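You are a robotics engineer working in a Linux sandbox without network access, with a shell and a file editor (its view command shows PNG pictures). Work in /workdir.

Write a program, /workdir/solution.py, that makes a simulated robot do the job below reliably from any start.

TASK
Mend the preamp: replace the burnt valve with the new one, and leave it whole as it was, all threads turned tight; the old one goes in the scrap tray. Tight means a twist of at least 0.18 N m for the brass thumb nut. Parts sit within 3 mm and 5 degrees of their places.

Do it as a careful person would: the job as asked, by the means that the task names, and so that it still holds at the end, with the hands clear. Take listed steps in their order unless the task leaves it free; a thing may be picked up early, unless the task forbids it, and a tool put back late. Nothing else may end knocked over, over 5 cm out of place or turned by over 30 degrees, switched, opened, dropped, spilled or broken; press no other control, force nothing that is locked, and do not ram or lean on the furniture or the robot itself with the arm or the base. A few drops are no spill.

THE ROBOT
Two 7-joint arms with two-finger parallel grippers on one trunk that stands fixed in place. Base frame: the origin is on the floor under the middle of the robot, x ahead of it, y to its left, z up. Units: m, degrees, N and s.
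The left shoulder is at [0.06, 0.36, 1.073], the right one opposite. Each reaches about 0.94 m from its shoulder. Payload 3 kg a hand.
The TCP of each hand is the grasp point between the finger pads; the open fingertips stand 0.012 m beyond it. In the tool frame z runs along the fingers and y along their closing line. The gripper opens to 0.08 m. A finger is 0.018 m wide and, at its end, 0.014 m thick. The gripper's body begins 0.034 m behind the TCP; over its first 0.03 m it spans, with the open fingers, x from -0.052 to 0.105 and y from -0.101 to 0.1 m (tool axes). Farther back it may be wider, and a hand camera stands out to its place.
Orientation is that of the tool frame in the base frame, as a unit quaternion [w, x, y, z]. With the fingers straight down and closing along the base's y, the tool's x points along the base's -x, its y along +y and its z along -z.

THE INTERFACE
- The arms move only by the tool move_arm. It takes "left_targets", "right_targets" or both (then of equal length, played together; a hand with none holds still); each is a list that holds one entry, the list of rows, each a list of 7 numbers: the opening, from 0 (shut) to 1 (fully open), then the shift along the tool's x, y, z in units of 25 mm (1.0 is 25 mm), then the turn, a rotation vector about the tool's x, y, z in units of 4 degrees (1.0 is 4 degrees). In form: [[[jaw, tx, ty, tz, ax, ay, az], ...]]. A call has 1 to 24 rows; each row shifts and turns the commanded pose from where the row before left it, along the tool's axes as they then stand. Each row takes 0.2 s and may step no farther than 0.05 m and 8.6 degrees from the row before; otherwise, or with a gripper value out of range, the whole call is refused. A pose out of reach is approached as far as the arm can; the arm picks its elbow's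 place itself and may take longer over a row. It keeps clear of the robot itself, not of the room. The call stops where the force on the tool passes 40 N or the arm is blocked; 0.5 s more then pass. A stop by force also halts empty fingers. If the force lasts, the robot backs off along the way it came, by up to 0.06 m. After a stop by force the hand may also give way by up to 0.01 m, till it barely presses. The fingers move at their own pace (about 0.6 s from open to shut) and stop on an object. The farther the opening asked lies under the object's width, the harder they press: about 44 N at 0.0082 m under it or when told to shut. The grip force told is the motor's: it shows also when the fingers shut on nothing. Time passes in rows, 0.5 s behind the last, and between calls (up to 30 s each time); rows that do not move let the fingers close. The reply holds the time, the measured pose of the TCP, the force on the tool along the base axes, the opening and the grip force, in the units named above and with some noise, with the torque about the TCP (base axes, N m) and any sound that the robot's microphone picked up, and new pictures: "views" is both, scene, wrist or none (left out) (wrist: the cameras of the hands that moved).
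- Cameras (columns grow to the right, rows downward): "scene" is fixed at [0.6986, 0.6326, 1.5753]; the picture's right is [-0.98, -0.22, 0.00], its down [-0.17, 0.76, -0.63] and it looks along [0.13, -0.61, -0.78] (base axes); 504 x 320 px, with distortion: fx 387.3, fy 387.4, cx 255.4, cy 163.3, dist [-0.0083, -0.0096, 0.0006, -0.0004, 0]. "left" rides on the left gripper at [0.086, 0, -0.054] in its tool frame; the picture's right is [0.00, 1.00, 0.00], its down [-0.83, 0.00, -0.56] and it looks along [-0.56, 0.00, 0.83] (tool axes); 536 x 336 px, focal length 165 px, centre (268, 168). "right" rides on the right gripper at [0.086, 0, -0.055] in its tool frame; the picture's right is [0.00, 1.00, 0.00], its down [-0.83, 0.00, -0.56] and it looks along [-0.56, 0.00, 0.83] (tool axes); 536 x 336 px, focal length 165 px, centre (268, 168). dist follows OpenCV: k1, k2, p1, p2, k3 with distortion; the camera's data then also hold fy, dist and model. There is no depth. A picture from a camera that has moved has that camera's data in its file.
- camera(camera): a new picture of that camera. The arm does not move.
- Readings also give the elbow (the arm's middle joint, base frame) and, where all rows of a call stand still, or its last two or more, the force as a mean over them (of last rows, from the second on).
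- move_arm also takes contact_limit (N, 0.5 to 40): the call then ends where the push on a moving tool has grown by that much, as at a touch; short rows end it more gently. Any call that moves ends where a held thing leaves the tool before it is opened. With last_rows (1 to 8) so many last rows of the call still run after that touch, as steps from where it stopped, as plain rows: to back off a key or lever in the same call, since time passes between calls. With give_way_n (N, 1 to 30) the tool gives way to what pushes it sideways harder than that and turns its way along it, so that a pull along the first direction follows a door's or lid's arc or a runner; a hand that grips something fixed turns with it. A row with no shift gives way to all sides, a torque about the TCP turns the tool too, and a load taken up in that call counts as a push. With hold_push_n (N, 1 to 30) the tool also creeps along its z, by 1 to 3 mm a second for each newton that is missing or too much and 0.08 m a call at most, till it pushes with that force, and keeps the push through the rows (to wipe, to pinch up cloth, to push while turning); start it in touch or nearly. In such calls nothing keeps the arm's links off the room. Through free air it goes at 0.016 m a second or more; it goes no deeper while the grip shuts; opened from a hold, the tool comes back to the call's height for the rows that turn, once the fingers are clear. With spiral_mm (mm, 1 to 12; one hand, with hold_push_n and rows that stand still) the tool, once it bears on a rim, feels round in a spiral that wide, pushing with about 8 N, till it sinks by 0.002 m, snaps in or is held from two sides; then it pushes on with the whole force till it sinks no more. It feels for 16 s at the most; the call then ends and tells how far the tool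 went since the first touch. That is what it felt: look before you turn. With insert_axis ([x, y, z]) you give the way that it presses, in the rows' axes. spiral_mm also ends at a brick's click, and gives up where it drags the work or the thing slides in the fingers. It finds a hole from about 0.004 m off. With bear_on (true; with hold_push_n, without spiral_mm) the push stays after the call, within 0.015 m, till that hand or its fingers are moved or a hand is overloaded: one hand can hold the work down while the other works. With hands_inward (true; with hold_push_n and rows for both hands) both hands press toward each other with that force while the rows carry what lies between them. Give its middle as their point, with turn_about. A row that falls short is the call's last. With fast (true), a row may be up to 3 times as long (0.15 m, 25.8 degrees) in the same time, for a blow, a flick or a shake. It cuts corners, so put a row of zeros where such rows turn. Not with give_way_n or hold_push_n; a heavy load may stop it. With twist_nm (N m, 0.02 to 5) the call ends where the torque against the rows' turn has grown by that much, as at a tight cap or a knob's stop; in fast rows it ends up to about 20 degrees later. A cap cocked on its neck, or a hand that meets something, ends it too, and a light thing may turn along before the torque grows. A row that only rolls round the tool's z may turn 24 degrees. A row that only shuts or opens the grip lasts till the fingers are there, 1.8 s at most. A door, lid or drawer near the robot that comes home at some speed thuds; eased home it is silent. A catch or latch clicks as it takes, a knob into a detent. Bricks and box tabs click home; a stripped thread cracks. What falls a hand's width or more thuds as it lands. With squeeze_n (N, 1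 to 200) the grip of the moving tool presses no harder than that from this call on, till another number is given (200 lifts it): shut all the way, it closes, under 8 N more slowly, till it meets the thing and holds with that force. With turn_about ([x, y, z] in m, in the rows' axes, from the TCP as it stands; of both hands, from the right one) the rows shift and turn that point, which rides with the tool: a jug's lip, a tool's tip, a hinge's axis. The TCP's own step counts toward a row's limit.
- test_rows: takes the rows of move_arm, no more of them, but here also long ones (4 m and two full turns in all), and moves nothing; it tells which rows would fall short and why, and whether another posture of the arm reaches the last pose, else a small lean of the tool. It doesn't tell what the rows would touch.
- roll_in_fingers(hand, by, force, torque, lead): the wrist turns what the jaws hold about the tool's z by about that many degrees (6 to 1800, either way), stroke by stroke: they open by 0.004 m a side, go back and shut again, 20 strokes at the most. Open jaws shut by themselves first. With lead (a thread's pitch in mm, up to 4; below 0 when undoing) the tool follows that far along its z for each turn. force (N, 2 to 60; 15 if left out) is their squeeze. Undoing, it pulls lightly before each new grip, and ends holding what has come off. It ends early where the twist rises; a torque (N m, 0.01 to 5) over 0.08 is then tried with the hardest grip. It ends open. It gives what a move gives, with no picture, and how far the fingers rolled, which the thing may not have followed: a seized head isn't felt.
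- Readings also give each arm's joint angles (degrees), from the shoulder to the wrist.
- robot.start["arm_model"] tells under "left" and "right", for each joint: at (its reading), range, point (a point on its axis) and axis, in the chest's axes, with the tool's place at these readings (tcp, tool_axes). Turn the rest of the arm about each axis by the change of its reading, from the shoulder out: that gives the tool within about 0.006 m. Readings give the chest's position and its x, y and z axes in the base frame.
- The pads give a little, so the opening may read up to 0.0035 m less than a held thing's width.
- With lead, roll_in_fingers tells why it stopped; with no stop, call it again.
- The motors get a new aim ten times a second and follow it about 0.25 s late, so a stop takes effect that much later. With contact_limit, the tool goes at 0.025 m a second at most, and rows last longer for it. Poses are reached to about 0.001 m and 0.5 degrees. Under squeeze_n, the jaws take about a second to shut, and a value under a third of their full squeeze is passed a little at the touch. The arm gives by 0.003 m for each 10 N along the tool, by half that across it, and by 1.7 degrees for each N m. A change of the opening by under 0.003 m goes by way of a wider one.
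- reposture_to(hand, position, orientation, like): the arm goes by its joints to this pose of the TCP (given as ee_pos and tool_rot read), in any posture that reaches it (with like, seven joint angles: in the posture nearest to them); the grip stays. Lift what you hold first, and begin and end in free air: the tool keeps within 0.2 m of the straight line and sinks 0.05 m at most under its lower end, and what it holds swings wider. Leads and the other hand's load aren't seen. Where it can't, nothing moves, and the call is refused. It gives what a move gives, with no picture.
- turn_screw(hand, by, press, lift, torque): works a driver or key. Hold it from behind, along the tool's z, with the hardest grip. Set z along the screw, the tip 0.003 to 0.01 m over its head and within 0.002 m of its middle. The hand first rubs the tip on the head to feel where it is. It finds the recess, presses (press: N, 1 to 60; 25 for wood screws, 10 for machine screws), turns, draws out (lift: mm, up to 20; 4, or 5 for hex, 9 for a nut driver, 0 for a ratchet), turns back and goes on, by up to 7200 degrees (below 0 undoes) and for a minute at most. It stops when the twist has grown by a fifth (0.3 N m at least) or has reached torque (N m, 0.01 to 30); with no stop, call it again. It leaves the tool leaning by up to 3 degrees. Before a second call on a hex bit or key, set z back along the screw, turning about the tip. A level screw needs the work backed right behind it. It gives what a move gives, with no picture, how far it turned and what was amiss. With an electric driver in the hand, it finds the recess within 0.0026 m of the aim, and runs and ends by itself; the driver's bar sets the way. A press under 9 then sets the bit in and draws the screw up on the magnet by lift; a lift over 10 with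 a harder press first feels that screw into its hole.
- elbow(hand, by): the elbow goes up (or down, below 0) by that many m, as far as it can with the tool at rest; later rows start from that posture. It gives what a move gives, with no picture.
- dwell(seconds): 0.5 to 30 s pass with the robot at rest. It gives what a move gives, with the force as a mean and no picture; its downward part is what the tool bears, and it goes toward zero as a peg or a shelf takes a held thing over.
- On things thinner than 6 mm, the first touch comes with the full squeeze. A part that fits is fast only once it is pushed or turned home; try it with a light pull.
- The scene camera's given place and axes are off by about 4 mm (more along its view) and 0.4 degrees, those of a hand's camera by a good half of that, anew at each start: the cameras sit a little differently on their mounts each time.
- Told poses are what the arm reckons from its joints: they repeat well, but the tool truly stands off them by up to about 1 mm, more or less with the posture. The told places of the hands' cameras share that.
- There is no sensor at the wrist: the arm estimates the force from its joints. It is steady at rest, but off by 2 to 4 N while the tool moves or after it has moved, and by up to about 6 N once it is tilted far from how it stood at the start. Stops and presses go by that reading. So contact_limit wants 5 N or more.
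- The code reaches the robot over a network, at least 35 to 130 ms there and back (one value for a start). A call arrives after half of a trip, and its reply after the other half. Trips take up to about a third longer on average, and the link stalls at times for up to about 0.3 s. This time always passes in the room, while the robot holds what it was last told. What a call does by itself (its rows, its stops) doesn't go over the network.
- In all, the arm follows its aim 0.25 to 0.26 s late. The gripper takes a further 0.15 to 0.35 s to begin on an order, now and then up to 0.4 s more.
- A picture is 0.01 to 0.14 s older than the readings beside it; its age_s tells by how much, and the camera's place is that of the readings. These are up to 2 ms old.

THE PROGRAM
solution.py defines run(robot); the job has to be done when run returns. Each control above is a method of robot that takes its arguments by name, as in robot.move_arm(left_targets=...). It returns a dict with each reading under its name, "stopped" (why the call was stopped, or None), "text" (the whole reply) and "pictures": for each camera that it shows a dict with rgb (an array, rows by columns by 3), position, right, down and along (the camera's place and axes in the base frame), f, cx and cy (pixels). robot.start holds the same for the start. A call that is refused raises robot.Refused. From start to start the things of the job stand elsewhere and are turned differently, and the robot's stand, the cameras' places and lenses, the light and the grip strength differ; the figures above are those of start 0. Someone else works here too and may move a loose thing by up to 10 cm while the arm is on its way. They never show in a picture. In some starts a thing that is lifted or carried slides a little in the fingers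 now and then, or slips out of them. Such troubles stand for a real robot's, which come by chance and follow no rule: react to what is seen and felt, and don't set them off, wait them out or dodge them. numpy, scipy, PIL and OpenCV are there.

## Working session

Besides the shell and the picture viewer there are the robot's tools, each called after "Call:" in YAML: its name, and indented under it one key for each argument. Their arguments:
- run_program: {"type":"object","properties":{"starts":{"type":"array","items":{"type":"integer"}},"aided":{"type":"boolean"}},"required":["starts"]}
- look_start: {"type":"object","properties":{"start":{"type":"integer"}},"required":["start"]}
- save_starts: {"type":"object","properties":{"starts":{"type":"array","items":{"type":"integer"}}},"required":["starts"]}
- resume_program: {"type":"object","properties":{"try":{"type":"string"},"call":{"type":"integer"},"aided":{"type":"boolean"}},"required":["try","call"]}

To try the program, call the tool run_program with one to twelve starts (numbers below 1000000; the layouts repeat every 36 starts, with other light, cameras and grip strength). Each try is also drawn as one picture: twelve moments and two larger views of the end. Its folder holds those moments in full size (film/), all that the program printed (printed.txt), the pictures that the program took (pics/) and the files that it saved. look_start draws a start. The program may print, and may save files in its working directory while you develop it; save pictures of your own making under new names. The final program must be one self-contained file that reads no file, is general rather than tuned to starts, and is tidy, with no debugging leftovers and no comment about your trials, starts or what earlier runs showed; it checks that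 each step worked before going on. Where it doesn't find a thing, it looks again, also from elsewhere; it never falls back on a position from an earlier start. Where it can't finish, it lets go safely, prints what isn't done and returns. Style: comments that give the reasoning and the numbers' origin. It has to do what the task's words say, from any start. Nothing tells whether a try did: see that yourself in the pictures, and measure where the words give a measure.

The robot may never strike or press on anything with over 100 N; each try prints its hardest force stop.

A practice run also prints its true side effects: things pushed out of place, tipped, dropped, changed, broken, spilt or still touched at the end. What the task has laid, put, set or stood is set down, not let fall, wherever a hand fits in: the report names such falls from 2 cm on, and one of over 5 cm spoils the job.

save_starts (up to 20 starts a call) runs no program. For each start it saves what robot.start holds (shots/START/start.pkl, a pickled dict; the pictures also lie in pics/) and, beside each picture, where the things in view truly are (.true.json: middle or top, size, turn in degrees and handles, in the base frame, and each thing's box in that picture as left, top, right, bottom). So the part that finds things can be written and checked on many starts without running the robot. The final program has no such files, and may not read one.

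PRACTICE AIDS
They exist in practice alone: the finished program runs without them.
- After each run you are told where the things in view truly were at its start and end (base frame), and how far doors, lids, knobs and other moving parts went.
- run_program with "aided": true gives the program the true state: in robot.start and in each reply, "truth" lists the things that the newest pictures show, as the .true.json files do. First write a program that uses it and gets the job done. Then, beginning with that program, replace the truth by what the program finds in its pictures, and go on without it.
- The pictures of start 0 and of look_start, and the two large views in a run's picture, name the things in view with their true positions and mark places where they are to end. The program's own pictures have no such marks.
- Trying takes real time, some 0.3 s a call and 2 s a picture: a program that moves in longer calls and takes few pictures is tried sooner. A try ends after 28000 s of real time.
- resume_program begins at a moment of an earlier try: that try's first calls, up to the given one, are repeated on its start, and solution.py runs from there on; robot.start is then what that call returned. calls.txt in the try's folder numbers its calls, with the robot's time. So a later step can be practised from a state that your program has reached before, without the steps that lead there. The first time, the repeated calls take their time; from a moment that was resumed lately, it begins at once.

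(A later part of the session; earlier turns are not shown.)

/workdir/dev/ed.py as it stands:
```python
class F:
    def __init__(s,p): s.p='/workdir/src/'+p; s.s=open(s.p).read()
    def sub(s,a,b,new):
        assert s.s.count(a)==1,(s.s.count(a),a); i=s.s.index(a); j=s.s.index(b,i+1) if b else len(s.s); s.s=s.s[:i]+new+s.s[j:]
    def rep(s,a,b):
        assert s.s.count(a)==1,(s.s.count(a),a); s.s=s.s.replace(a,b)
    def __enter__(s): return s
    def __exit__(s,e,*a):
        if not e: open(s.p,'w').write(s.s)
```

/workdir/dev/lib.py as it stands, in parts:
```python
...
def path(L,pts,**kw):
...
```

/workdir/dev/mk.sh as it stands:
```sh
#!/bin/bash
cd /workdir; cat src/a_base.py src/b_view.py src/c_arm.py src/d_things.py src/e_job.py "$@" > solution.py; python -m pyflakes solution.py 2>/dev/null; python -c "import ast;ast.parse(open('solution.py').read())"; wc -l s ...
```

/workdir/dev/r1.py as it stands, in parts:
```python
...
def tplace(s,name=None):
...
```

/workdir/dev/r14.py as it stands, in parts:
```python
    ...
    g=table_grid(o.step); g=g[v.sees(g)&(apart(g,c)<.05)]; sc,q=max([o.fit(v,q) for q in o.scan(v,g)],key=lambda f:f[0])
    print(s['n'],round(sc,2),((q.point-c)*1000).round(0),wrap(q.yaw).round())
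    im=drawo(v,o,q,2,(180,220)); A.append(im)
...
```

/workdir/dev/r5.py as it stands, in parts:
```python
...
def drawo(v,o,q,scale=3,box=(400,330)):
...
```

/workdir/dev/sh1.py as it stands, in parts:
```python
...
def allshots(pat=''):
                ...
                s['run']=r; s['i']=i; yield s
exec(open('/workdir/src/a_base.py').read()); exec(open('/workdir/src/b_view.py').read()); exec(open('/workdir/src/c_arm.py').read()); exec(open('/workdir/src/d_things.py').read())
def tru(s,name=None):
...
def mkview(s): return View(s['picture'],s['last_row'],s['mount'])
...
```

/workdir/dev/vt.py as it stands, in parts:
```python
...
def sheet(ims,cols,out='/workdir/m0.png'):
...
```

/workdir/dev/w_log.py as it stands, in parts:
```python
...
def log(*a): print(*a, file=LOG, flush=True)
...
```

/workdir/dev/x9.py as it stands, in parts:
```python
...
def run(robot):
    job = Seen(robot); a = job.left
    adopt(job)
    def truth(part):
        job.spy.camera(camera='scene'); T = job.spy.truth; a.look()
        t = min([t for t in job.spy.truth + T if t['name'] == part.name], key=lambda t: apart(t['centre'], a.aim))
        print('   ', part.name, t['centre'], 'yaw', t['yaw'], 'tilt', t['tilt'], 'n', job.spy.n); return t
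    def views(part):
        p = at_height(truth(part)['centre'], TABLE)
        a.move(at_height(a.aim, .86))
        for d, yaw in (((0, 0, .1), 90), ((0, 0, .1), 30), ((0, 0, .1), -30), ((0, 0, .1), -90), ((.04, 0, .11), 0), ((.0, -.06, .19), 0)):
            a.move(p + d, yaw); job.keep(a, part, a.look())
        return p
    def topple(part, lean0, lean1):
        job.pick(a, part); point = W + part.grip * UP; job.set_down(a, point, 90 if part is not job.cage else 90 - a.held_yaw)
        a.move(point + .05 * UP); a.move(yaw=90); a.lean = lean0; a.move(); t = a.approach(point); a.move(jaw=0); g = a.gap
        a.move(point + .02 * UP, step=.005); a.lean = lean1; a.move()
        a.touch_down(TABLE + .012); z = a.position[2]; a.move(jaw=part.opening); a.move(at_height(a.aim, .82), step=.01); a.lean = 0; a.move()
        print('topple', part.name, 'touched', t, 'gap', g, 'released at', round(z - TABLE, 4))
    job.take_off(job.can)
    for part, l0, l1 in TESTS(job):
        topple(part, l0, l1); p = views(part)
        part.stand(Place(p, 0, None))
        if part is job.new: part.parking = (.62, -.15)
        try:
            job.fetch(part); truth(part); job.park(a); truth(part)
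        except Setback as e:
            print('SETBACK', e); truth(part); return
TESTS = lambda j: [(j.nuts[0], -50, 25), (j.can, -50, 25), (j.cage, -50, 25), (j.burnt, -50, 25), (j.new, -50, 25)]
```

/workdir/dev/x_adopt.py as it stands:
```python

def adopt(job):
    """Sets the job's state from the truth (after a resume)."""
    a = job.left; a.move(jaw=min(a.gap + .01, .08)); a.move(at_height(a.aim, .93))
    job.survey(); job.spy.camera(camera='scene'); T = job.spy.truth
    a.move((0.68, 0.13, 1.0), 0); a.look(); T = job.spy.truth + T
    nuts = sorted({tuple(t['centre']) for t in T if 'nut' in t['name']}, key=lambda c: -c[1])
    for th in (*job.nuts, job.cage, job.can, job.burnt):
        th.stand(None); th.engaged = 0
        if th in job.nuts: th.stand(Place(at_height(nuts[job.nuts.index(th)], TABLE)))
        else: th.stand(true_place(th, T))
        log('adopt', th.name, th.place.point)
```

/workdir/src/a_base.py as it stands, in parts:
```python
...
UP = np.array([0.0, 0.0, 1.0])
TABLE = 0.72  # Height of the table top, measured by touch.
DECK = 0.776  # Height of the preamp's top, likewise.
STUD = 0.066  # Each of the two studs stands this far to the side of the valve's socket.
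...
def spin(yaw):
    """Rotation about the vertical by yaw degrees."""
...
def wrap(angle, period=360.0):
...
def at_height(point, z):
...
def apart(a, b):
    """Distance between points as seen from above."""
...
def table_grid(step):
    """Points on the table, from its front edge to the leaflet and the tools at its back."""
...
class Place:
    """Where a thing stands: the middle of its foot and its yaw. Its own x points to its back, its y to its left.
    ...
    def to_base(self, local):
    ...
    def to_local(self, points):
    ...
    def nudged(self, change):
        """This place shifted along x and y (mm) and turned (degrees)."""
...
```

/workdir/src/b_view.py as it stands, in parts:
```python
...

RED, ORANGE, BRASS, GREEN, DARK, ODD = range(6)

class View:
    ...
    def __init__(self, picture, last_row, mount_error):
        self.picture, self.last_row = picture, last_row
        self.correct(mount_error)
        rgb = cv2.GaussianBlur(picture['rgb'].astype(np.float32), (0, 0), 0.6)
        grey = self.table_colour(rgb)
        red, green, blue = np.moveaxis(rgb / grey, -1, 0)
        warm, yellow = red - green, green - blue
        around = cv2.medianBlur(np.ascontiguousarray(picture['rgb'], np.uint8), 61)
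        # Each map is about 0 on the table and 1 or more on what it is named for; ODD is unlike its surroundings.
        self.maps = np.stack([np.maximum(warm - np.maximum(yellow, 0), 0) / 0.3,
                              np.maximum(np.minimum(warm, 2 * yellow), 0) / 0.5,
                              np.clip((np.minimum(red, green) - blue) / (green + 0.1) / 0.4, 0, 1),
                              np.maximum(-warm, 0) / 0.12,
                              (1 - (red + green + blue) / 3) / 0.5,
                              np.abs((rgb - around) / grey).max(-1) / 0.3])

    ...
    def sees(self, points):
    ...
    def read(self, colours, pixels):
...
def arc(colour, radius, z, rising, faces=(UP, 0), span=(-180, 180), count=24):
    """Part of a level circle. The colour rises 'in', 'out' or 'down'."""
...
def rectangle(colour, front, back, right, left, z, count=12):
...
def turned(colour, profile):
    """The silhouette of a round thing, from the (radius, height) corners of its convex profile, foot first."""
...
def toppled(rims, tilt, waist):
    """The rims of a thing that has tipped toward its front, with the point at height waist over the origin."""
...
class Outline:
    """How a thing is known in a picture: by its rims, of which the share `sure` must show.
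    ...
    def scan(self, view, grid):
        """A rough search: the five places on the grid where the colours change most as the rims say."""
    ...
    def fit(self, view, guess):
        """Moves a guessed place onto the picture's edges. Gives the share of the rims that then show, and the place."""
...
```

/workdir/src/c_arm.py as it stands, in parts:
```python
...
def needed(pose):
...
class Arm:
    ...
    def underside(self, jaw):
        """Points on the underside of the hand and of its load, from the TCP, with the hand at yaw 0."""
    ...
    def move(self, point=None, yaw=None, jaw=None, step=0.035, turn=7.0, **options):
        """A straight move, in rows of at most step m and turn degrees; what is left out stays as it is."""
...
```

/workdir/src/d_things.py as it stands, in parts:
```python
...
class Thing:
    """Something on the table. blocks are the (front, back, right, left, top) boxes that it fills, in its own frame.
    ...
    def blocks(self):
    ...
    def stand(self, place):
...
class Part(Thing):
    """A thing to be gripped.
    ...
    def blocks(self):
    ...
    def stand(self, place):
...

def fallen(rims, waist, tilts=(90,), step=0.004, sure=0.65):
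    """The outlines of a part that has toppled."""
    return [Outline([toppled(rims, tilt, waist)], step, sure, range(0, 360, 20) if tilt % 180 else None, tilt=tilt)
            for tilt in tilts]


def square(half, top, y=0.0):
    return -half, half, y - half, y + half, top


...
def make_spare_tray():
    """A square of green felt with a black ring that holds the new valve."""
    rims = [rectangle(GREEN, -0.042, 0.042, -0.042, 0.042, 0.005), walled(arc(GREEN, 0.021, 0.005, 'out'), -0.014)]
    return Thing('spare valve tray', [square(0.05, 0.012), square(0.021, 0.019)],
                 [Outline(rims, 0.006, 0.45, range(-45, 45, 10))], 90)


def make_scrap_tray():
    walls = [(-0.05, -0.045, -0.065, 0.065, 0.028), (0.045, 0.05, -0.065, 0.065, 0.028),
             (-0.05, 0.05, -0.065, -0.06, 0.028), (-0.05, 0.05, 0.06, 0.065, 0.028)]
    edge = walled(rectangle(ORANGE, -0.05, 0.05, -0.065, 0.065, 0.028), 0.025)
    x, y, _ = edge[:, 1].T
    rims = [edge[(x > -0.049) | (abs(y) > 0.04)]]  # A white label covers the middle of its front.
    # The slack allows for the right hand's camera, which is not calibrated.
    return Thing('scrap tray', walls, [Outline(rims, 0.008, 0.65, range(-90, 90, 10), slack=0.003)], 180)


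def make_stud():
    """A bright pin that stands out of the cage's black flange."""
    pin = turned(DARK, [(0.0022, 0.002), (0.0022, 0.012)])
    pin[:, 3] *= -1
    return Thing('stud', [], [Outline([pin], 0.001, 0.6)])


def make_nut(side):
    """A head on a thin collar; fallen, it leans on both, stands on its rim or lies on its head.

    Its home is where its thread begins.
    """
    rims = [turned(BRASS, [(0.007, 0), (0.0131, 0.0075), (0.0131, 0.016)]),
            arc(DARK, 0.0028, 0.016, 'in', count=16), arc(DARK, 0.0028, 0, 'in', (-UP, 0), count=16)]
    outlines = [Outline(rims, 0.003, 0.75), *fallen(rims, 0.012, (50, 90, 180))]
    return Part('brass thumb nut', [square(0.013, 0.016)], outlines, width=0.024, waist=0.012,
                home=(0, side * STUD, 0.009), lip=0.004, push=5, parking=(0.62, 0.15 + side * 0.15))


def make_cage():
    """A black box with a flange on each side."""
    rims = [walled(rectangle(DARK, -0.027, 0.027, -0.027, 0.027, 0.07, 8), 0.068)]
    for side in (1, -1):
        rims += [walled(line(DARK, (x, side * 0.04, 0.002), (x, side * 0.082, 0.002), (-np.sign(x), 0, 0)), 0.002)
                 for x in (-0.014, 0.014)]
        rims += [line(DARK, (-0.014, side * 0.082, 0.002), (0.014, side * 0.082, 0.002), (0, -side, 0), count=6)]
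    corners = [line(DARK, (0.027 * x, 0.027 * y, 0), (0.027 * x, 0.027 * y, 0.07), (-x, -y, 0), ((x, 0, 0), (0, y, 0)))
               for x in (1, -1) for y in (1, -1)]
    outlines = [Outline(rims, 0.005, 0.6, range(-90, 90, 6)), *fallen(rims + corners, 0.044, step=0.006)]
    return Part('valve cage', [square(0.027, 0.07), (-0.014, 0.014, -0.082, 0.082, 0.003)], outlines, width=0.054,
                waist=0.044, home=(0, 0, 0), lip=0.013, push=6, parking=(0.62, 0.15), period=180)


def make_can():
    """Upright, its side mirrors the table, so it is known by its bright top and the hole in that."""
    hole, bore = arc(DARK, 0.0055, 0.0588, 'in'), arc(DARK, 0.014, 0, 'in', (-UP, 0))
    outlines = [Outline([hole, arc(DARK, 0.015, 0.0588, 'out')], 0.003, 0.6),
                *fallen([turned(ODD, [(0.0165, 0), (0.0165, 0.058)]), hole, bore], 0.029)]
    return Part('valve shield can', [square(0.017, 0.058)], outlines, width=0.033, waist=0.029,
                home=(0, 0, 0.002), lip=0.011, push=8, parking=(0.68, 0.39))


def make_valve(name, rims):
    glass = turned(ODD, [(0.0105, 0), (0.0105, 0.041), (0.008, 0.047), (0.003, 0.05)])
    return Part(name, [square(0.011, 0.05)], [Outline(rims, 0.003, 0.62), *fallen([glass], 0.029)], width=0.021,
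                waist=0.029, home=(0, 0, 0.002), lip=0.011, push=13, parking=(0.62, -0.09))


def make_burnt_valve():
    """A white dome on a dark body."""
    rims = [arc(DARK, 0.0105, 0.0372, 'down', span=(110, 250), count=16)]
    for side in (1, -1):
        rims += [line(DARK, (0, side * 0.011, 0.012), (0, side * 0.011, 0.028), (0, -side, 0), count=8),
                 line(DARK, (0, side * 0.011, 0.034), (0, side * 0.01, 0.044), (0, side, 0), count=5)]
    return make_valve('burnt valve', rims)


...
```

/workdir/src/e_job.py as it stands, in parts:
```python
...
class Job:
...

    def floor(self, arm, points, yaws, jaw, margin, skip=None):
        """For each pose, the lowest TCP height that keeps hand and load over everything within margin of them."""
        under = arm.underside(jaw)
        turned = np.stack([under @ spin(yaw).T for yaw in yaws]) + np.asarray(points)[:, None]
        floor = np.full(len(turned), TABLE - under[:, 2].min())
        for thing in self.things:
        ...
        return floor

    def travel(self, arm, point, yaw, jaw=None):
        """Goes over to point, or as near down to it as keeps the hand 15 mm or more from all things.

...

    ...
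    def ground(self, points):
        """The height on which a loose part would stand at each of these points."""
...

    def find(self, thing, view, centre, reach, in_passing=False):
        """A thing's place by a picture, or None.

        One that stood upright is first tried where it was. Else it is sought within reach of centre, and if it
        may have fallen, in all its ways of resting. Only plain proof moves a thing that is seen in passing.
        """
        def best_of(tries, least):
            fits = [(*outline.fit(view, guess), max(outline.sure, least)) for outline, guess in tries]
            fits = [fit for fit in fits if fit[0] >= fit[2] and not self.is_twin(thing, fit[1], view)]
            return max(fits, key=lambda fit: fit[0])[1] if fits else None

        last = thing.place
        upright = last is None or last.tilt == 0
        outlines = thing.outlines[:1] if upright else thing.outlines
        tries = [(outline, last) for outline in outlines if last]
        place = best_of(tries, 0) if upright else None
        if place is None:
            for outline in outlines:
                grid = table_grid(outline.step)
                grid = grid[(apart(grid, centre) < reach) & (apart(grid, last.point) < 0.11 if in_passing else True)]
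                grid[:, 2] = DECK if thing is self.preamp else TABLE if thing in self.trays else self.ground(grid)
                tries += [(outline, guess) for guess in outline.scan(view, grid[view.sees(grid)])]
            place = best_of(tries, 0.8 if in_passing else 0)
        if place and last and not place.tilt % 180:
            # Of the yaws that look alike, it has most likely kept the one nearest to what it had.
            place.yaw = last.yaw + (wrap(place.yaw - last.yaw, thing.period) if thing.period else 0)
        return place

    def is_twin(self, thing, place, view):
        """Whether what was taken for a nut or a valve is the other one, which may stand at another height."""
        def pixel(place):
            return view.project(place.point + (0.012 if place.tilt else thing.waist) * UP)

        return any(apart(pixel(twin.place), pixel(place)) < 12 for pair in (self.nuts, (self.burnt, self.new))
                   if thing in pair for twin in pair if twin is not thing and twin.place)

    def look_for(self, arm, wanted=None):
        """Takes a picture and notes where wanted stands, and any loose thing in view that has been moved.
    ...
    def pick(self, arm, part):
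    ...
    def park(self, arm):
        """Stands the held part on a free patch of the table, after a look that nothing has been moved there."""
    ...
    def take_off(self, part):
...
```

View /workdir/m0.png

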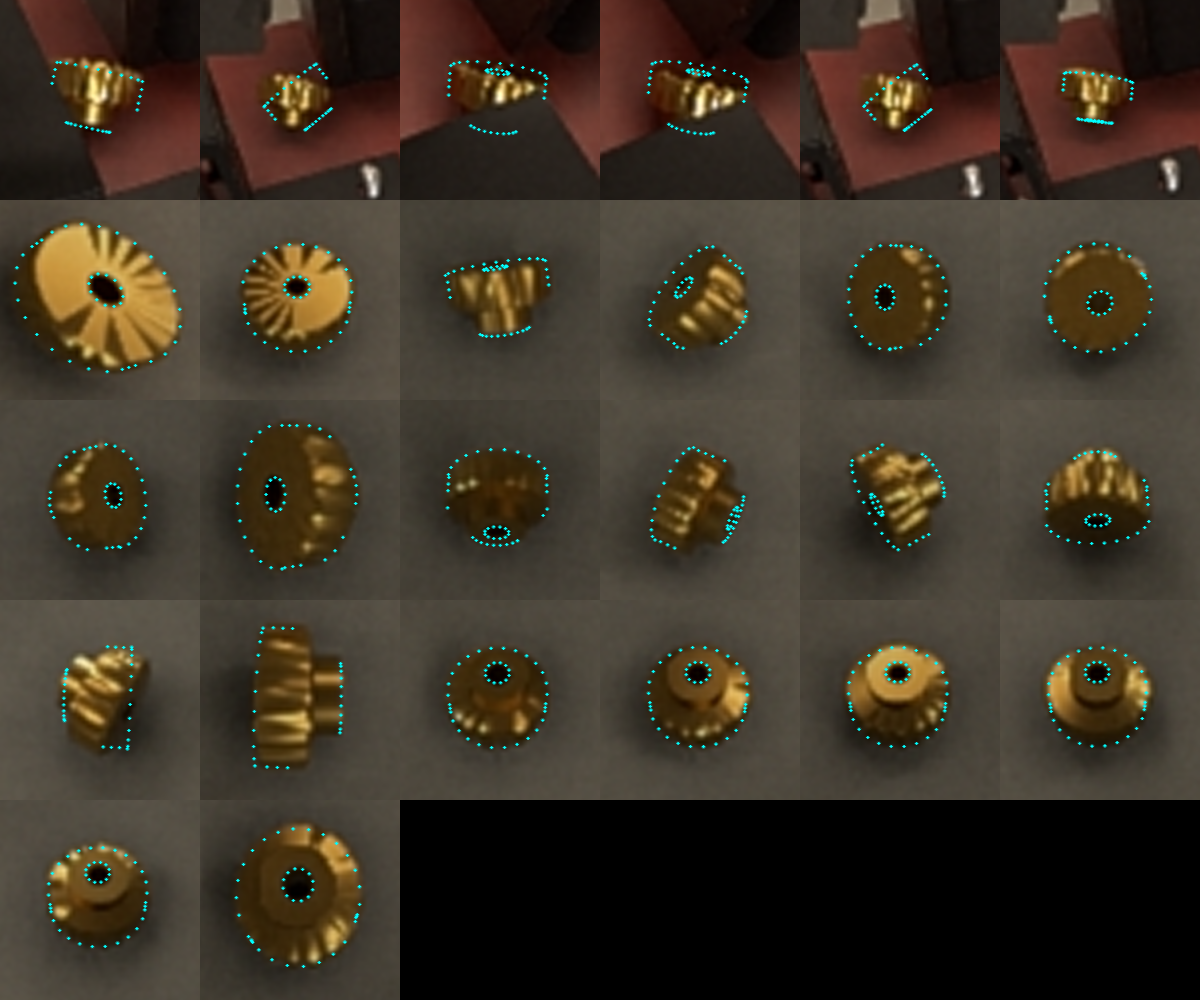

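```bash
cd /workdir; sed -i 's/wrap(q.yaw).round()/round(wrap(q.yaw))/' dev/r14.py; python dev/r14.py 036 'valve shield can' ODD
```

```text
164 0.3 [ 4. -5.  0.] 0
166 0.24 [-17.   3.   0.] 91
168 0.41 [ 35. -21.   0.] -3
170 0.32 [-8. -4.  0.] -86
172 0.42 [8. 0. 0.] 92
174 0.29 [-16.   1.   0.] 122
177 0.44 [-17.   2.   0.] 92
```

View /workdir/m0.png

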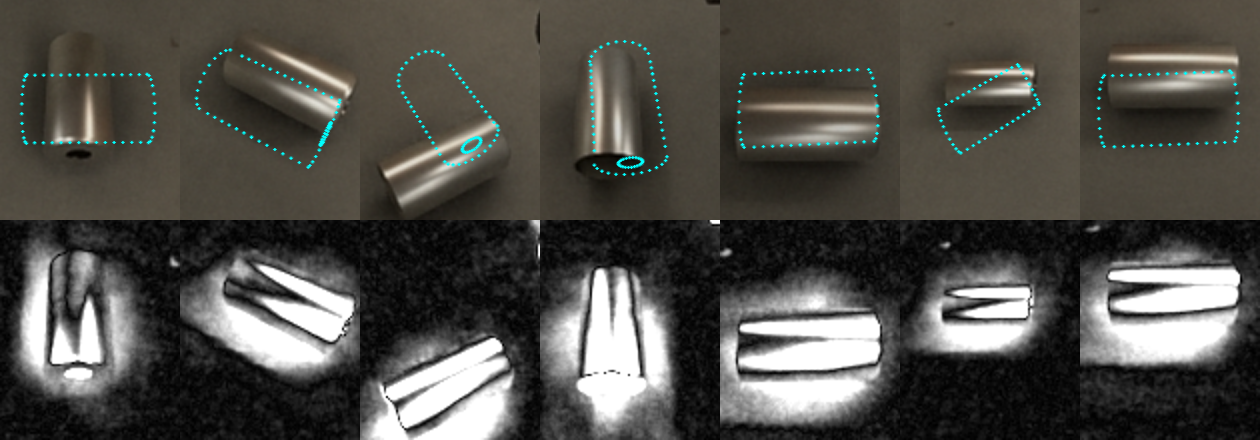

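```bash
cd /workdir; python - <<'E'
import sys; sys.path.insert(0,'dev')
from ed import F
with F('b_view.py') as f:
    f.rep("RED, ORANGE, BRASS, GREEN, DARK, ODD = range(6)","RED, ORANGE, BRASS, GREEN, DARK, LIGHT, ODD = range(7)")
    f.rep("        warm, yellow = red - green, green - blue\n","        warm, yellow, bright = red - green, green - blue, (red + green + blue) / 3\n")
    f.rep("""                              (1 - (red + green + blue) / 3) / 0.5,
""","""                              (1 - bright) / 0.5,
                              np.log(np.clip(bright, 0.3, 1.25)) / 0.3,
""")
with F('d_things.py') as f:
    f.rep("turned(ODD, [(0.0165, 0), (0.0165, 0.058)])","turned(LIGHT, [(0.0162, 0), (0.0162, 0.058)])")
    f.sub("    pin = turned(DARK","\n\ndef make_nut(","    return Thing('stud', [], [Outline([turned(LIGHT, [(0.0022, 0.002), (0.0022, 0.012)])], 0.001, 0.6)])\n")
E
python dev/r14.py 036 'valve shield can' LIGHT+0; cat > dev/r15.py <<'E'
import sys; sys.path.insert(0,'/workdir/dev')
from r5 import *
ims=[]; o=make_stud().outlines[0]
for s in [s for s in allshots(sys.argv[1]) if s['n']>330 and s['run'][:3]=='031'][::2] or [s for s in allshots(sys.argv[1]) if s['name']=='stud']:
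    v=mkview(s); P=tplace(s,'preamp'); side=np.sign(P.to_local(s['tcp'])[1]); q=Place(P.to_base((0,side*STUD,0)))
    g=table_grid(.001); g=g[apart(g,q.point)<.008]; g[:,2]=DECK
    R=[o.fit(v,c) for c in o.scan(v,g)]; sc,f=max(R,key=lambda r:r[0]); print(s['run'],s['n'],round(sc,2),((f.point-q.point)*1000).round(1),[round(float(o.fit(v,q.nudged(d))[0]),2) for d in ((0,0,0),(2,0,0),(0,2,0),(4,0,0),(0,4,0))])
    ims.append(drawo(v,o,f,7,(150,170)))
sheet(ims[:16],8,'/workdir/m1.png')
E
python dev/r15.py 031; python -c "
from PIL import Image
a,b=Image.open('/workdir/m0.png'),Image.open('/workdir/m1.png'); c=Image.new('RGB',(a.width,220+b.height)); c.paste(a,(0,0)); c.paste(b,(0,220)); c.save('/workdir/m2.png')"
```

```text
164 0.49 [-0. 12.  0.] 88
166 0.5 [1. 2. 0.] 89
168 0.3 [20. 11.  0.] -2
170 0.34 [ -3. -14.   0.] -99
172 0.38 [3. 1. 0.] 103
174 0.2 [-8. 33.  0.] 107
177 0.36 [4. 0. 0.] 110
031_start86 337 0.53 [-2.  -0.3  0. ] [0.53, 0.66, 0.66, 0.5, 0.56]
031_start86 339 0.56 [ 1.2 -1.7  0. ] [0.5, 0.53, 0.53, 0.53, 0.53]
031_start86 346 0.72 [-1.2  0.   0. ] [0.75, 0.78, 0.66, 0.78, 0.81]
031_start86 348 0.72 [-0.5  1.4  0. ] [0.75, 0.72, 0.72, 0.72, 0.72]
```

View /workdir/m2.png

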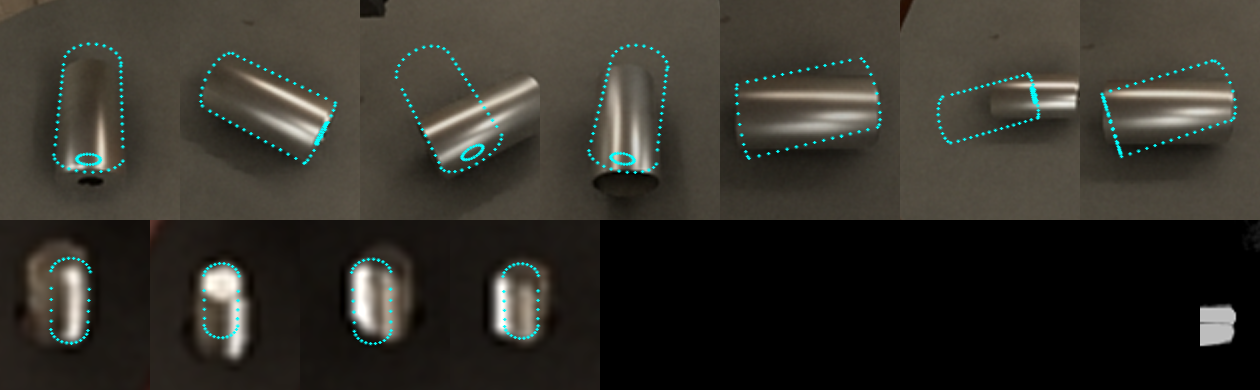

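```bash
cd /workdir; sed -i 's/\[(0.0022, 0.002), (0.0022, 0.012)\]/[(0.003, 0.002), (0.003, 0.0125)]/' src/d_things.py; python dev/r15.py 031; cat > dev/r16.py <<'E'
import sys; sys.path.insert(0,'/workdir/dev')
from r5 import *
name='valve shield can'; A=[]; last=None; V=[]
for s in allshots('036'):
    t=[t for t in s['truth'] if t['name']==name and t['tilt']>80]
    if not t or s['name']!=name or s['n']==last or apart(t[0]['centre'],s['tcp'])>.08 or len(V)>=7: continue
    last=s['n']; V.append((mkview(s),Place(at_height(t[0]['centre'],TABLE),90)))
for r in (.015,.0156,.0162):
    o=fallen([turned(LIGHT,[(r,0),(r,.058)]),arc(DARK,.0055,.058,'in'),arc(DARK,.014,0,'in',(-UP,0))],.029)[0]
    print(r,[(round(float(f[0]),2),round(f[1].yaw)) for f in [o.fit(v,p) for v,p in V]],[round(float(o.fit(v,p.nudged((0,0,180)))[0]),2) for v,p in V])
sheet([drawo(v,o,p,3,(250,280)) for v,p in V[:5]],5)
E
python dev/r16.py;  python -c "
from PIL import Image
a,b=Image.open('/workdir/m0.png'),Image.open('/workdir/m1.png'); c=Image.new('RGB',(a.width,280+b.height)); c.paste(a,(0,0)); c.paste(b,(0,280)); c.save('/workdir/m2.png')"
```

```text
031_start86 337 1.0 [-0.5 -0.1  0. ] [1.0, 1.0, 1.0, 1.0, 1.0]
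031_start86 339 0.91 [ 0.  -0.7  0. ] [0.94, 0.91, 0.94, 0.97, 0.94]
031_start86 346 0.91 [-0.6  1.2  0. ] [0.62, 0.91, 0.91, 0.56, 0.91]
031_start86 348 1.0 [-0.6  1.   0. ] [1.0, 1.0, 1.0, 1.0, 1.0]
0.015 [(0.53, 92), (0.55, 88), (0.57, 89), (0.47, 87), (0.68, 90), (0.54, 87), (0.48, 90)] [0.31, 0.49, 0.64, 0.34, 0.68, 0.43, 0.48]
0.0156 [(0.66, 91), (0.5, 89), (0.57, 87), (0.46, 93), (0.76, 89), (0.45, 85), (0.54, 90)] [0.42, 0.38, 0.59, 0.28, 0.76, 0.35, 0.54]
0.0162 [(0.69, 90), (0.5, 89), (0.46, 90), (0.36, 94), (0.62, 89), (0.38, 82), (0.6, 87)] [0.45, 0.42, 0.55, 0.3, 0.62, 0.34, 0.6]
```

View /workdir/m2.png

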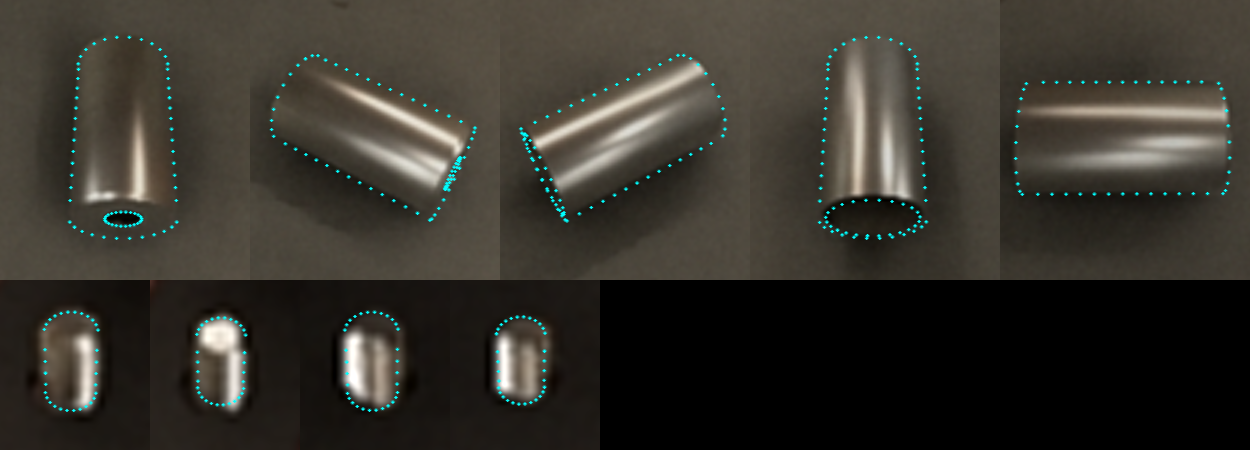

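```bash
cd /workdir; cat > dev/r16.py <<'E'
import os; os.environ['OMP_NUM_THREADS']=os.environ['OPENBLAS_NUM_THREADS']='1'
import sys; sys.path.insert(0,'/workdir/dev')
from r5 import *
from multiprocessing import Pool
cv2.setNumThreads(1)
name='valve shield can'; A=[]; last=None; V=[]; N=[]
for s in allshots('036'):
    t=[t for t in s['truth'] if t['name']==name and t['tilt']>80]
    if s['name']!=name or s['n']==last or s['n']<160: continue
    last=s['n']
    if t and apart(t[0]['centre'],s['tcp'])<.13 and len(V)<9: V.append((mkview(s),Place(at_height(t[0]['centre'],TABLE),90),s['tcp']))
    elif s['tcp'][1]<.3 and len(N)<8: N.append((mkview(s),None,s['tcp']))
def mk(r,slack,step,L=.058):
    return Outline([toppled([turned(LIGHT,[(r,.001),(r,L-.001)]),arc(DARK,.0055,.058,'in',count=12),arc(DARK,.014,0,'in',(-UP,0),count=12)],90,.029)+np.array([0,1,0,0,0,0])[:,None]*UP*(.0162-max(r,.014))],step,.6,range(0,360,15),slack,90)
def best(o,v,c):
    g=table_grid(o.step); g=g[v.sees(g)&(apart(g,c)<1.2*(v.origin[2]-TABLE))]
    return max([o.fit(v,q) for q in o.scan(v,g)],key=lambda f:f[0])
def ev(par):
    o=mk(*par); out=[]
    for v,p,c in V: sc,q=best(o,v,c); out.append(f"{sc:.2f}e{apart(q.point,p.point)*1000:.0f}y{wrap(q.yaw-90):.0f}")
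    return f"{par} {' '.join(out)} | false {[round(float(best(o,v,c)[0]),2) for v,p,c in N]}"
with Pool(2) as P:
    for l in P.imap(ev,eval(sys.argv[1])): print(l,flush=True)
E
time python dev/r16.py "[(.010,.003,.006),(.012,.003,.006),(.013,.002,.005),(.012,.004,.008)]"
```

```text
(0.01, 0.003, 0.006) 0.86e108y137 0.68e3y-1 0.85e4y-179 0.71e8y-178 0.68e3y4 0.81e2y0 0.86e5y2 0.85e3y-1 0.65e2y1 | false [0.48, 0.67, 0.66, 0.55, 0.72, 0.63, 0.52, 0.46]
(0.012, 0.003, 0.006) 0.71e7y1 0.76e1y-176 0.69e2y3 0.74e7y-180 0.84e1y7 0.89e2y4 0.70e2y4 0.85e3y-2 0.81e2y5 | false [0.5, 0.48, 0.6, 0.58, 0.6, 0.47, 0.55, 0.5]
(0.013, 0.002, 0.005) 0.55e8y-2 0.74e2y0 0.73e2y-177 0.68e1y1 0.66e3y1 0.76e2y1 0.74e2y1 0.60e2y8 0.55e3y7 | false [0.46, 0.5, 0.82, 0.56, 0.46, 0.42, 0.5, 0.38]
(0.012, 0.004, 0.008) 0.71e7y2 0.84e2y2 0.82e2y5 0.87e8y-180 0.94e1y8 0.92e2y4 0.84e1y5 0.89e3y-1 0.89e2y5 | false [0.5, 0.6, 0.88, 0.56, 0.66, 0.52, 0.56, 0.45]
real	1m36.791s
user	2m41.383s
sys	0m0.650s
```

```bash
cd /workdir; python - <<'E'
p='dev/r16.py'; s=open(p).read()
a=s.index('def mk('); b=s.index('def best(')
s=s[:a]+'''def mk(w,slack,step,z=.028,n=16):
    marks=toppled([arc(DARK,.0055,.058,'in',count=n),arc(DARK,.0148,0,'in',(-UP,0),count=n)],90,.029)
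    return Outline([rectangle(LIGHT,-.029,.029,-w,w,z),marks],step,.6,range(0,360,15),slack,90)
'''+s[b:]
open(p,'w').write(s)
E
time python dev/r16.py "[(.010,.003,.006),(.012,.003,.006),(.011,.004,.007),(.011,.003,.006,.025)]"
```

```text
(0.01, 0.003, 0.006) 0.70e4y5 0.61e8y12 0.83e3y180 0.83e2y-0 0.88e3y5 0.75e3y2 0.94e4y1 0.78e4y-1 0.84e3y4 | false [0.66, 0.71, 0.85, 0.58, 0.55, 0.61, 0.55, 0.52]
(0.012, 0.003, 0.006) 0.64e3y1 0.66e6y5 0.69e4y-178 0.84e2y0 0.92e4y7 0.86e4y4 0.75e5y4 0.77e4y1 0.81e3y6 | false [0.55, 0.69, 0.58, 0.54, 0.55, 0.52, 0.55, 0.5]
(0.011, 0.004, 0.007) 0.72e3y3 0.69e6y7 0.69e4y-179 0.86e2y-0 0.94e4y7 0.83e4y4 0.75e4y3 0.77e4y0 0.88e3y5 | false [0.7, 0.75, 0.6, 0.58, 0.58, 0.56, 0.55, 0.52]
(0.011, 0.003, 0.006, 0.025) 0.69e4y4 0.64e5y8 0.77e2y-179 0.81e3y-0 0.77e3y8 0.80e3y3 0.92e2y1 0.81e2y-0 0.83e3y5 | false [0.62, 0.65, 0.75, 0.62, 0.53, 0.61, 0.6, 0.56]
real	0m44.721s
user	1m19.811s
sys	0m1.522s
```

```bash
cd /workdir; python - <<'E'
import sys; sys.path.insert(0,'dev')
from ed import F
with F('e_job.py') as f:
    f.sub("    def floor(","    def travel(",'''    def tops(self, points, margin, skip):
        """For each point, the height of the highest thing within margin of it, as seen from above."""
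        tops = np.full(points.shape[:-1], TABLE)
        for thing in self.things:
            if thing.place and thing is not skip:
                x, y, _ = np.moveaxis(thing.place.to_local(points), -1, 0)
                for front, back, right, left, top in thing.blocks:
                    near = (x > front - margin) & (x < back + margin) & (y > right - margin) & (y < left + margin)
                    tops[near] = np.maximum(tops[near], thing.place.point[2] + top)
        return tops

    def floor(self, arm, points, yaws, jaw, margin, skip=None):
        """For each pose, the lowest TCP height that keeps hand and load over everything within margin of them."""
        under = arm.underside(jaw)
        covered = np.stack([under @ spin(yaw).T for yaw in yaws]) + np.asarray(points)[:, None]
        return (self.tops(covered, margin, skip or arm.held) - under[:, 2]).max(1)

''')
    f.sub("    def find(","    def look_for(",'''    def find(self, thing, view, centre, reach, in_passing=False):
        """A thing's place by a picture, or None.

        One that stood upright is first tried where it was. Else it is sought within reach of centre, and if it
        may have fallen, in all its ways of resting. Only plain proof moves a thing that is seen in passing.
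        """
        last = thing.place
        upright = last is None or last.tilt == 0
        fits = []
        for outline in thing.outlines[:1] if upright else thing.outlines:
            fits += [fit for fit in ([outline.fit(view, last)] if last else []) if fit[0] >= outline.sure]
            if upright and fits:
                break
            grid = table_grid(outline.step)
            grid = grid[(apart(grid, centre) < reach) & (apart(grid, last.point) < 0.11 if in_passing else True)]
            grid[:, 2] = DECK if thing is self.preamp else TABLE if thing in self.trays else self.ground(grid)
            for guess in outline.scan(view, grid[view.sees(grid)]):
                share, place = outline.fit(view, guess)
                if share >= max(outline.sure, 0.8 * in_passing) and not self.is_mistaken(thing, place, view):
                    fits.append((share, place))
        place = max(fits, key=lambda fit: fit[0])[1] if fits else None
        if place and last and not place.tilt % 180:
            # Of the yaws that look alike, it has most likely kept the one nearest to what it had.
            place.yaw = last.yaw + (wrap(place.yaw - last.yaw, thing.period) if thing.period else 0)
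        return place

    def is_mistaken(self, part, place, view):
        """Whether the line of sight through a part at this place meets another thing, which is then what was seen."""
        if not isinstance(part, Part):
            return False
        sight = place.point + (part.width / 2 if place.tilt else part.waist) * UP - view.origin
        line_of_sight = view.origin + np.linspace(0, (place.point[2] + 0.007 - view.origin[2]) / sight[2] * sight, 100)
        return (self.tops(line_of_sight, 0, part) > line_of_sight[:, 2]).any()

''')
with F('d_things.py') as f:
    f.sub("def fallen(","def square(",'''def fallen(rims, tilt=90, step=0.004, slack=0.0):
    """The outline of a part that has toppled."""
    return Outline(rims, step, 0.65, range(0, 360, 15) if tilt % 180 else None, slack, tilt)


def frame(half_x, half_y, top):
    """The four walls of a tray as blocks."""
    return [(x - 0.003, x + 0.003, -half_y, half_y, top) for x in (0.003 - half_x, half_x - 0.003)] + \\
        [(-half_x, half_x, y - 0.003, y + 0.003, top) for y in (0.003 - half_y, half_y - 0.003)]


''')
    f.rep("[square(0.05, 0.012), square(0.021, 0.019)],","[*frame(0.05, 0.05, 0.012), square(0.021, 0.019)],")
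    f.sub("    walls = [(-0.05, -0.045","    edge = ","")
    f.rep("    return Thing('scrap tray', walls, [Outline","    return Thing('scrap tray', frame(0.05, 0.065, 0.028),\n                 [Outline")
    f.rep("*fallen(rims, 0.012, (50, 90, 180))]","*(fallen([toppled(rims, tilt, 0.012)], tilt) for tilt in (50, 90, 180))]")
    f.rep("*fallen(rims + corners, 0.044, step=0.006)]","fallen([toppled(rims + corners, 90, 0.044)], step=0.006)]")
    f.sub("def make_can(","    return Part('valve shield can'",'''def make_can():
    """Its side mirrors the table. Upright it is known by its bright top and the hole in that; lying, by a band of
    highlights along its back, and the hole or the wide bore tells its ends apart."""
    hole, bore = arc(DARK, 0.0055, 0.0588, 'in'), arc(DARK, 0.015, 0, 'in', (-UP, 0))
    lying = [rectangle(LIGHT, -0.029, 0.029, -0.011, 0.011, 0.025, 16), toppled([hole, bore], 90, 0.029)]
    outlines = [Outline([hole, arc(DARK, 0.015, 0.0588, 'out')], 0.003, 0.6), fallen(lying, step=0.006, slack=0.003)]
''')
    f.sub("def make_valve(","def make_burnt_valve(",'''def make_valve(name, rims):
    glass = turned(ODD, [(0.0105, 0), (0.0105, 0.041), (0.008, 0.047), (0.003, 0.05)])
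    outlines = [Outline(rims, 0.003, 0.62), fallen([toppled([glass], 90, 0.029)])]
    return Part(name, [square(0.011, 0.05)], outlines, width=0.021, waist=0.029,
                home=(0, 0, 0.002), lip=0.011, push=13, parking=(0.62, -0.09))


''')
p='dev/x9.py'; s=open(p).read()
s=s.replace("    job.take_off(job.can)\n","").replace("        topple(part, l0, l1); p = views(part)","        if l0 is None: p = part.place.point\n        else: topple(part, l0, l1); p = views(part)")
s=s.replace("print('SETBACK', e); truth(part); return","""print('SETBACK', e); a.lean = 0; a.move(at_height(a.aim, .9)); a.move(at_height(W, .9), 0); t = truth(part)
            part.stand(Place(at_height(t['centre'], TABLE), 90, 90)); job.locate_part = lambda *x: 0; job.pick(a, part); del job.locate_part; job.park(a)""")
s=s.replace("(j.nuts[0], -50, 25), (j.can, -50, 25)","(j.can, None, 0)").replace("    adopt(job)\n","    adopt(job); job.search = lambda arm, thing: (needed(None) for _ in 'x')\n")
open(p,'w').write(s)
E
dev/mk.sh dev/w_log.py dev/w_vis.py dev/x_adopt.py dev/x9.py; grep -n "camera" runs/036_start39/calls.txt | sed -n '20,32p' | tr '\n' ' '
```

```text
1251 solution.py
136:136 434.1 s camera 138:138 436.6 s camera 140:140 439.2 s camera 142:142 442.5 s camera 144:144 445.1 s camera 145:145 445.3 s camera 148:148 451.8 s camera 151:151 457.4 s camera 160:160 469.1 s camera 167:167 478.3 s camera 195:195 520.8 s camera 196:196 520.9 s camera 199:199 523.1 s camera 
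```

```bash
cd /workdir; sed -i 's/(j.can, None, 0)/(j.can, -50, 25)/' dev/x9.py; dev/mk.sh dev/w_log.py dev/w_vis.py dev/x_adopt.py dev/x9.py
```

```text
1251 solution.py
```

Call:
resume_program:
  try: "029_start39"
  call: 127
  aided: true

```text
start 39: the program ran to its end; ended at 976 s after 380 calls; force stops 0; side effects: none; picture: runs/037_start39/film.png
truly, at the start (base frame, m): preamp middle [0.791, 0.095, 0.777], turned -111.0 degrees; valve cage middle [0.767, 0.126, 0.811], turned -111.0 degrees; new valve middle [0.805, 0.347, 0.75], turned -104.0 degrees; valve shield can middle [0.767, 0.126, 0.807], turned -111.0 degrees; brass thumb nut middle [0.79, 0.188, 0.787], turned -111.0 degrees; brass thumb nut middle [0.743, 0.065, 0.787], turned -111.0 degrees; scrap tray top [0.822, -0.145, 0.724], turned -91.0 degrees; preamp gain knob middle [0.717, 0.132, 0.747], turned to 47.0 degrees (shut 0.0, open 300.0); spare valve tray middle [0.805, 0.347, 0.729], turned -104.0 degrees; preamp bass knob middle [0.701, 0.09, 0.747], turned to 65.0 degrees (shut 0.0, open 300.0); preamp level knob middle [0.685, 0.048, 0.747], turned to 83.0 degrees (shut 0.0, open 300.0); scrap tray middle [0.822, -0.145, 0.734], turned -91.0 degrees
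truly, at the end (base frame, m): preamp middle [0.792, 0.096, 0.777], turned -111.0 degrees; valve cage middle [0.62, 0.149, 0.755], turned 90.0 degrees; new valve middle [0.693, 0.308, 0.731], turned 90.0 degrees; valve shield can middle [0.695, 0.403, 0.737], turned 90.0 degrees; brass thumb nut middle [0.618, 0.275, 0.728], turned 23.0 degrees; brass thumb nut middle [0.621, 0.375, 0.728], turned -159.0 degrees; burnt valve middle [0.621, -0.101, 0.745], turned 42.0 degrees; scrap tray top [0.822, -0.145, 0.724], turned -91.0 degrees; spare valve tray middle [0.805, 0.347, 0.729], turned -104.0 degrees; preamp gain knob middle [0.718, 0.132, 0.747], turned to 47.0 degrees (shut 0.0, open 300.0); preamp bass knob middle [0.701, 0.09, 0.747], turned to 65.0 degrees (shut 0.0, open 300.0); preamp level knob middle [0.685, 0.048, 0.747], turned to 83.0 degrees (shut 0.0, open 300.0); orange t-shirt middle [1.048, 0.572, 0.755], its own corners (two of the hem, then the upper outer ends) [[1.053, 0.652, 0.722], [1.071, 0.576, 0.721], [0.95, 0.555, 0.721], [1.121, 0.632, 0.723]], the middle of its top edge [0.996, 0.48, 0.722], 17% lying open
truly, parts that move: preamp gain knob turns from 0 (shut) to 300 (open) degrees: 47 at the start, 47 to 47 on the way, 47 at the end; preamp bass knob turns from 0 (shut) to 300 (open) degrees: 65 at the start, 65 to 65 on the way, 65 at the end; preamp level knob turns from 0 (shut) to 300 (open) degrees: 83 at the start, 83 to 83 on the way, 83 at the end
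topple valve shield can touched False gap 0.0323 released at 0.0235
    valve shield can [0.659, 0.563, 0.737] yaw 0.0 tilt 90 n 48
SETBACK there is no room for the hand
    valve shield can [0.659, 0.563, 0.737] yaw 0.0 tilt 90 n 71
topple valve cage touched False gap 0.0538 released at 0.0398
    valve cage [0.659, 0.569, 0.746] yaw 0.0 tilt 90 n 117
    valve cage [0.659, 0.563, 0.775] yaw 0.0 tilt 0 n 170
    valve cage [0.62, 0.149, 0.755] yaw 90.0 tilt 0 n 185
topple burnt valve touched False gap 0.0208 released at 0.0169
    burnt valve [0.664, 0.566, 0.731] yaw 0.0 tilt 90 n 230
    burnt valve [0.659, 0.559, 0.766] yaw 13.0 tilt 0 n 284
    burnt valve [0.621, -0.101, 0.745] yaw 42.0 tilt 0 n 305
topple new valve touched False gap 0.0208 released at 0.0167
    new valve [0.66, 0.567, 0.731] yaw 0.0 tilt 90 n 341
SETBACK there is no room for the hand
    new valve [0.66, 0.567, 0.731] yaw 0.0 tilt 90 n 361
```

```bash
cd /workdir; grep -E "SEE" runs/037_start39/log.txt | cut -c1-150 | sed -n '4,40p'; python dev/r14.py 037 'new valve' ODD; cp m0.png m1.png; python dev/r14.py 037 'valve shield can' LIGHT;  python -c "
from PIL import Image
a,b=Image.open('/workdir/m1.png'),Image.open('/workdir/m0.png'); c=Image.new('RGB',(a.width,660)); c.paste(a,(0,0)); c.paste(b,(0,440)); c.save('/workdir/m2.png')"
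```

```text
  8 SEE preamp (array([0.7676, 0.126 , 0.776 ]), -21.1, 0, 0.94) err[-0.8 -0.5] dy-0.1 cpu0.0
  24 SEE valve shield can (array([0.6693, 0.4493, 0.72  ]), 0.0, 0, 0.98) err[ 0.3 -0.7] dy0.0 cpu0.0
  64 SEE valve shield can (array([0.657 , 0.5635, 0.72  ]), 90.9, 90, 0.88) err[-2.   0.5] dy-0.1 cpu0.9
  67 SEE valve shield can None  cpu1.2
  86 SEE valve cage (array([0.6205, 0.1247, 0.72  ]), -0.3, 0, 0.95) err[ 0.5 -0.3] dy-0.3 cpu0.0
  133 SEE valve cage (array([0.6587, 0.56  , 0.72  ]), 90.2, 90, 0.77) err[-0.3 -9. ] dy0.2 cpu3.9
  136 SEE valve cage (array([0.6589, 0.5594, 0.72  ]), 89.8, 90, 0.66) err[-0.1 -9.6] dy-0.2 cpu4.0
  161 SEE valve cage (array([0.6601, 0.5619, 0.72  ]), 90.0, 0, 0.92) err[ 0.1 -1.1] dy0.0 cpu4.6
  163 SEE valve cage (array([0.6598, 0.562 , 0.72  ]), 90.0, 0, 0.91) err[-0.2 -1. ] dy0.0 cpu0.0
  189 SEE burnt valve (array([ 0.6189, -0.0749,  0.72  ]), 0.0, 0, 1.0) err[-0.1  0.1] dy0.0 cpu0.0
  246 SEE burnt valve (array([0.6647, 0.562 , 0.72  ]), 91.1, 90, 0.75) err[ 0.7 -4. ] dy0.1 cpu1.8
  249 SEE burnt valve (array([0.663 , 0.5602, 0.72  ]), 90.2, 90, 0.82) err[-1.  -5.8] dy0.1 cpu2.1
  275 SEE burnt valve (array([0.6593, 0.5593, 0.72  ]), 90.0, 0, 0.83) err[-0.7 -0.7] dy0.0 cpu2.2
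  277 SEE burnt valve (array([0.6593, 0.5594, 0.72  ]), 90.0, 0, 0.86) err[-0.7 -0.6] dy0.0 cpu0.0
  308 SEE spare valve tray (array([0.8051, 0.3474, 0.72  ]), -13.7, 0, 0.79) err[0.1 0.4] dy0.3 cpu0.0
  357 SEE new valve None  cpu2.5
344 0.43 [-6. -7.  0.] 76
346 0.39 [-5. -3.  0.] 96
348 0.45 [-3. -5.  0.] 95
350 0.45 [-8. -1.  0.] 86
352 0.45 [-9.  5.  0.] -83
354 0.41 [-7. -3.  0.] 93
357 0.45 [-4. -4.  0.] 108
51 0.68 [-4.  2.  0.] 94
53 0.65 [-3.  1.  0.] 91
55 0.81 [-1. -1.  0.] -89
57 0.77 [-1. -2.  0.] 90
59 0.75 [-3.  1.  0.] 97
61 0.77 [-3.  1.  0.] 93
64 0.89 [-2.  1.  0.] 90
```

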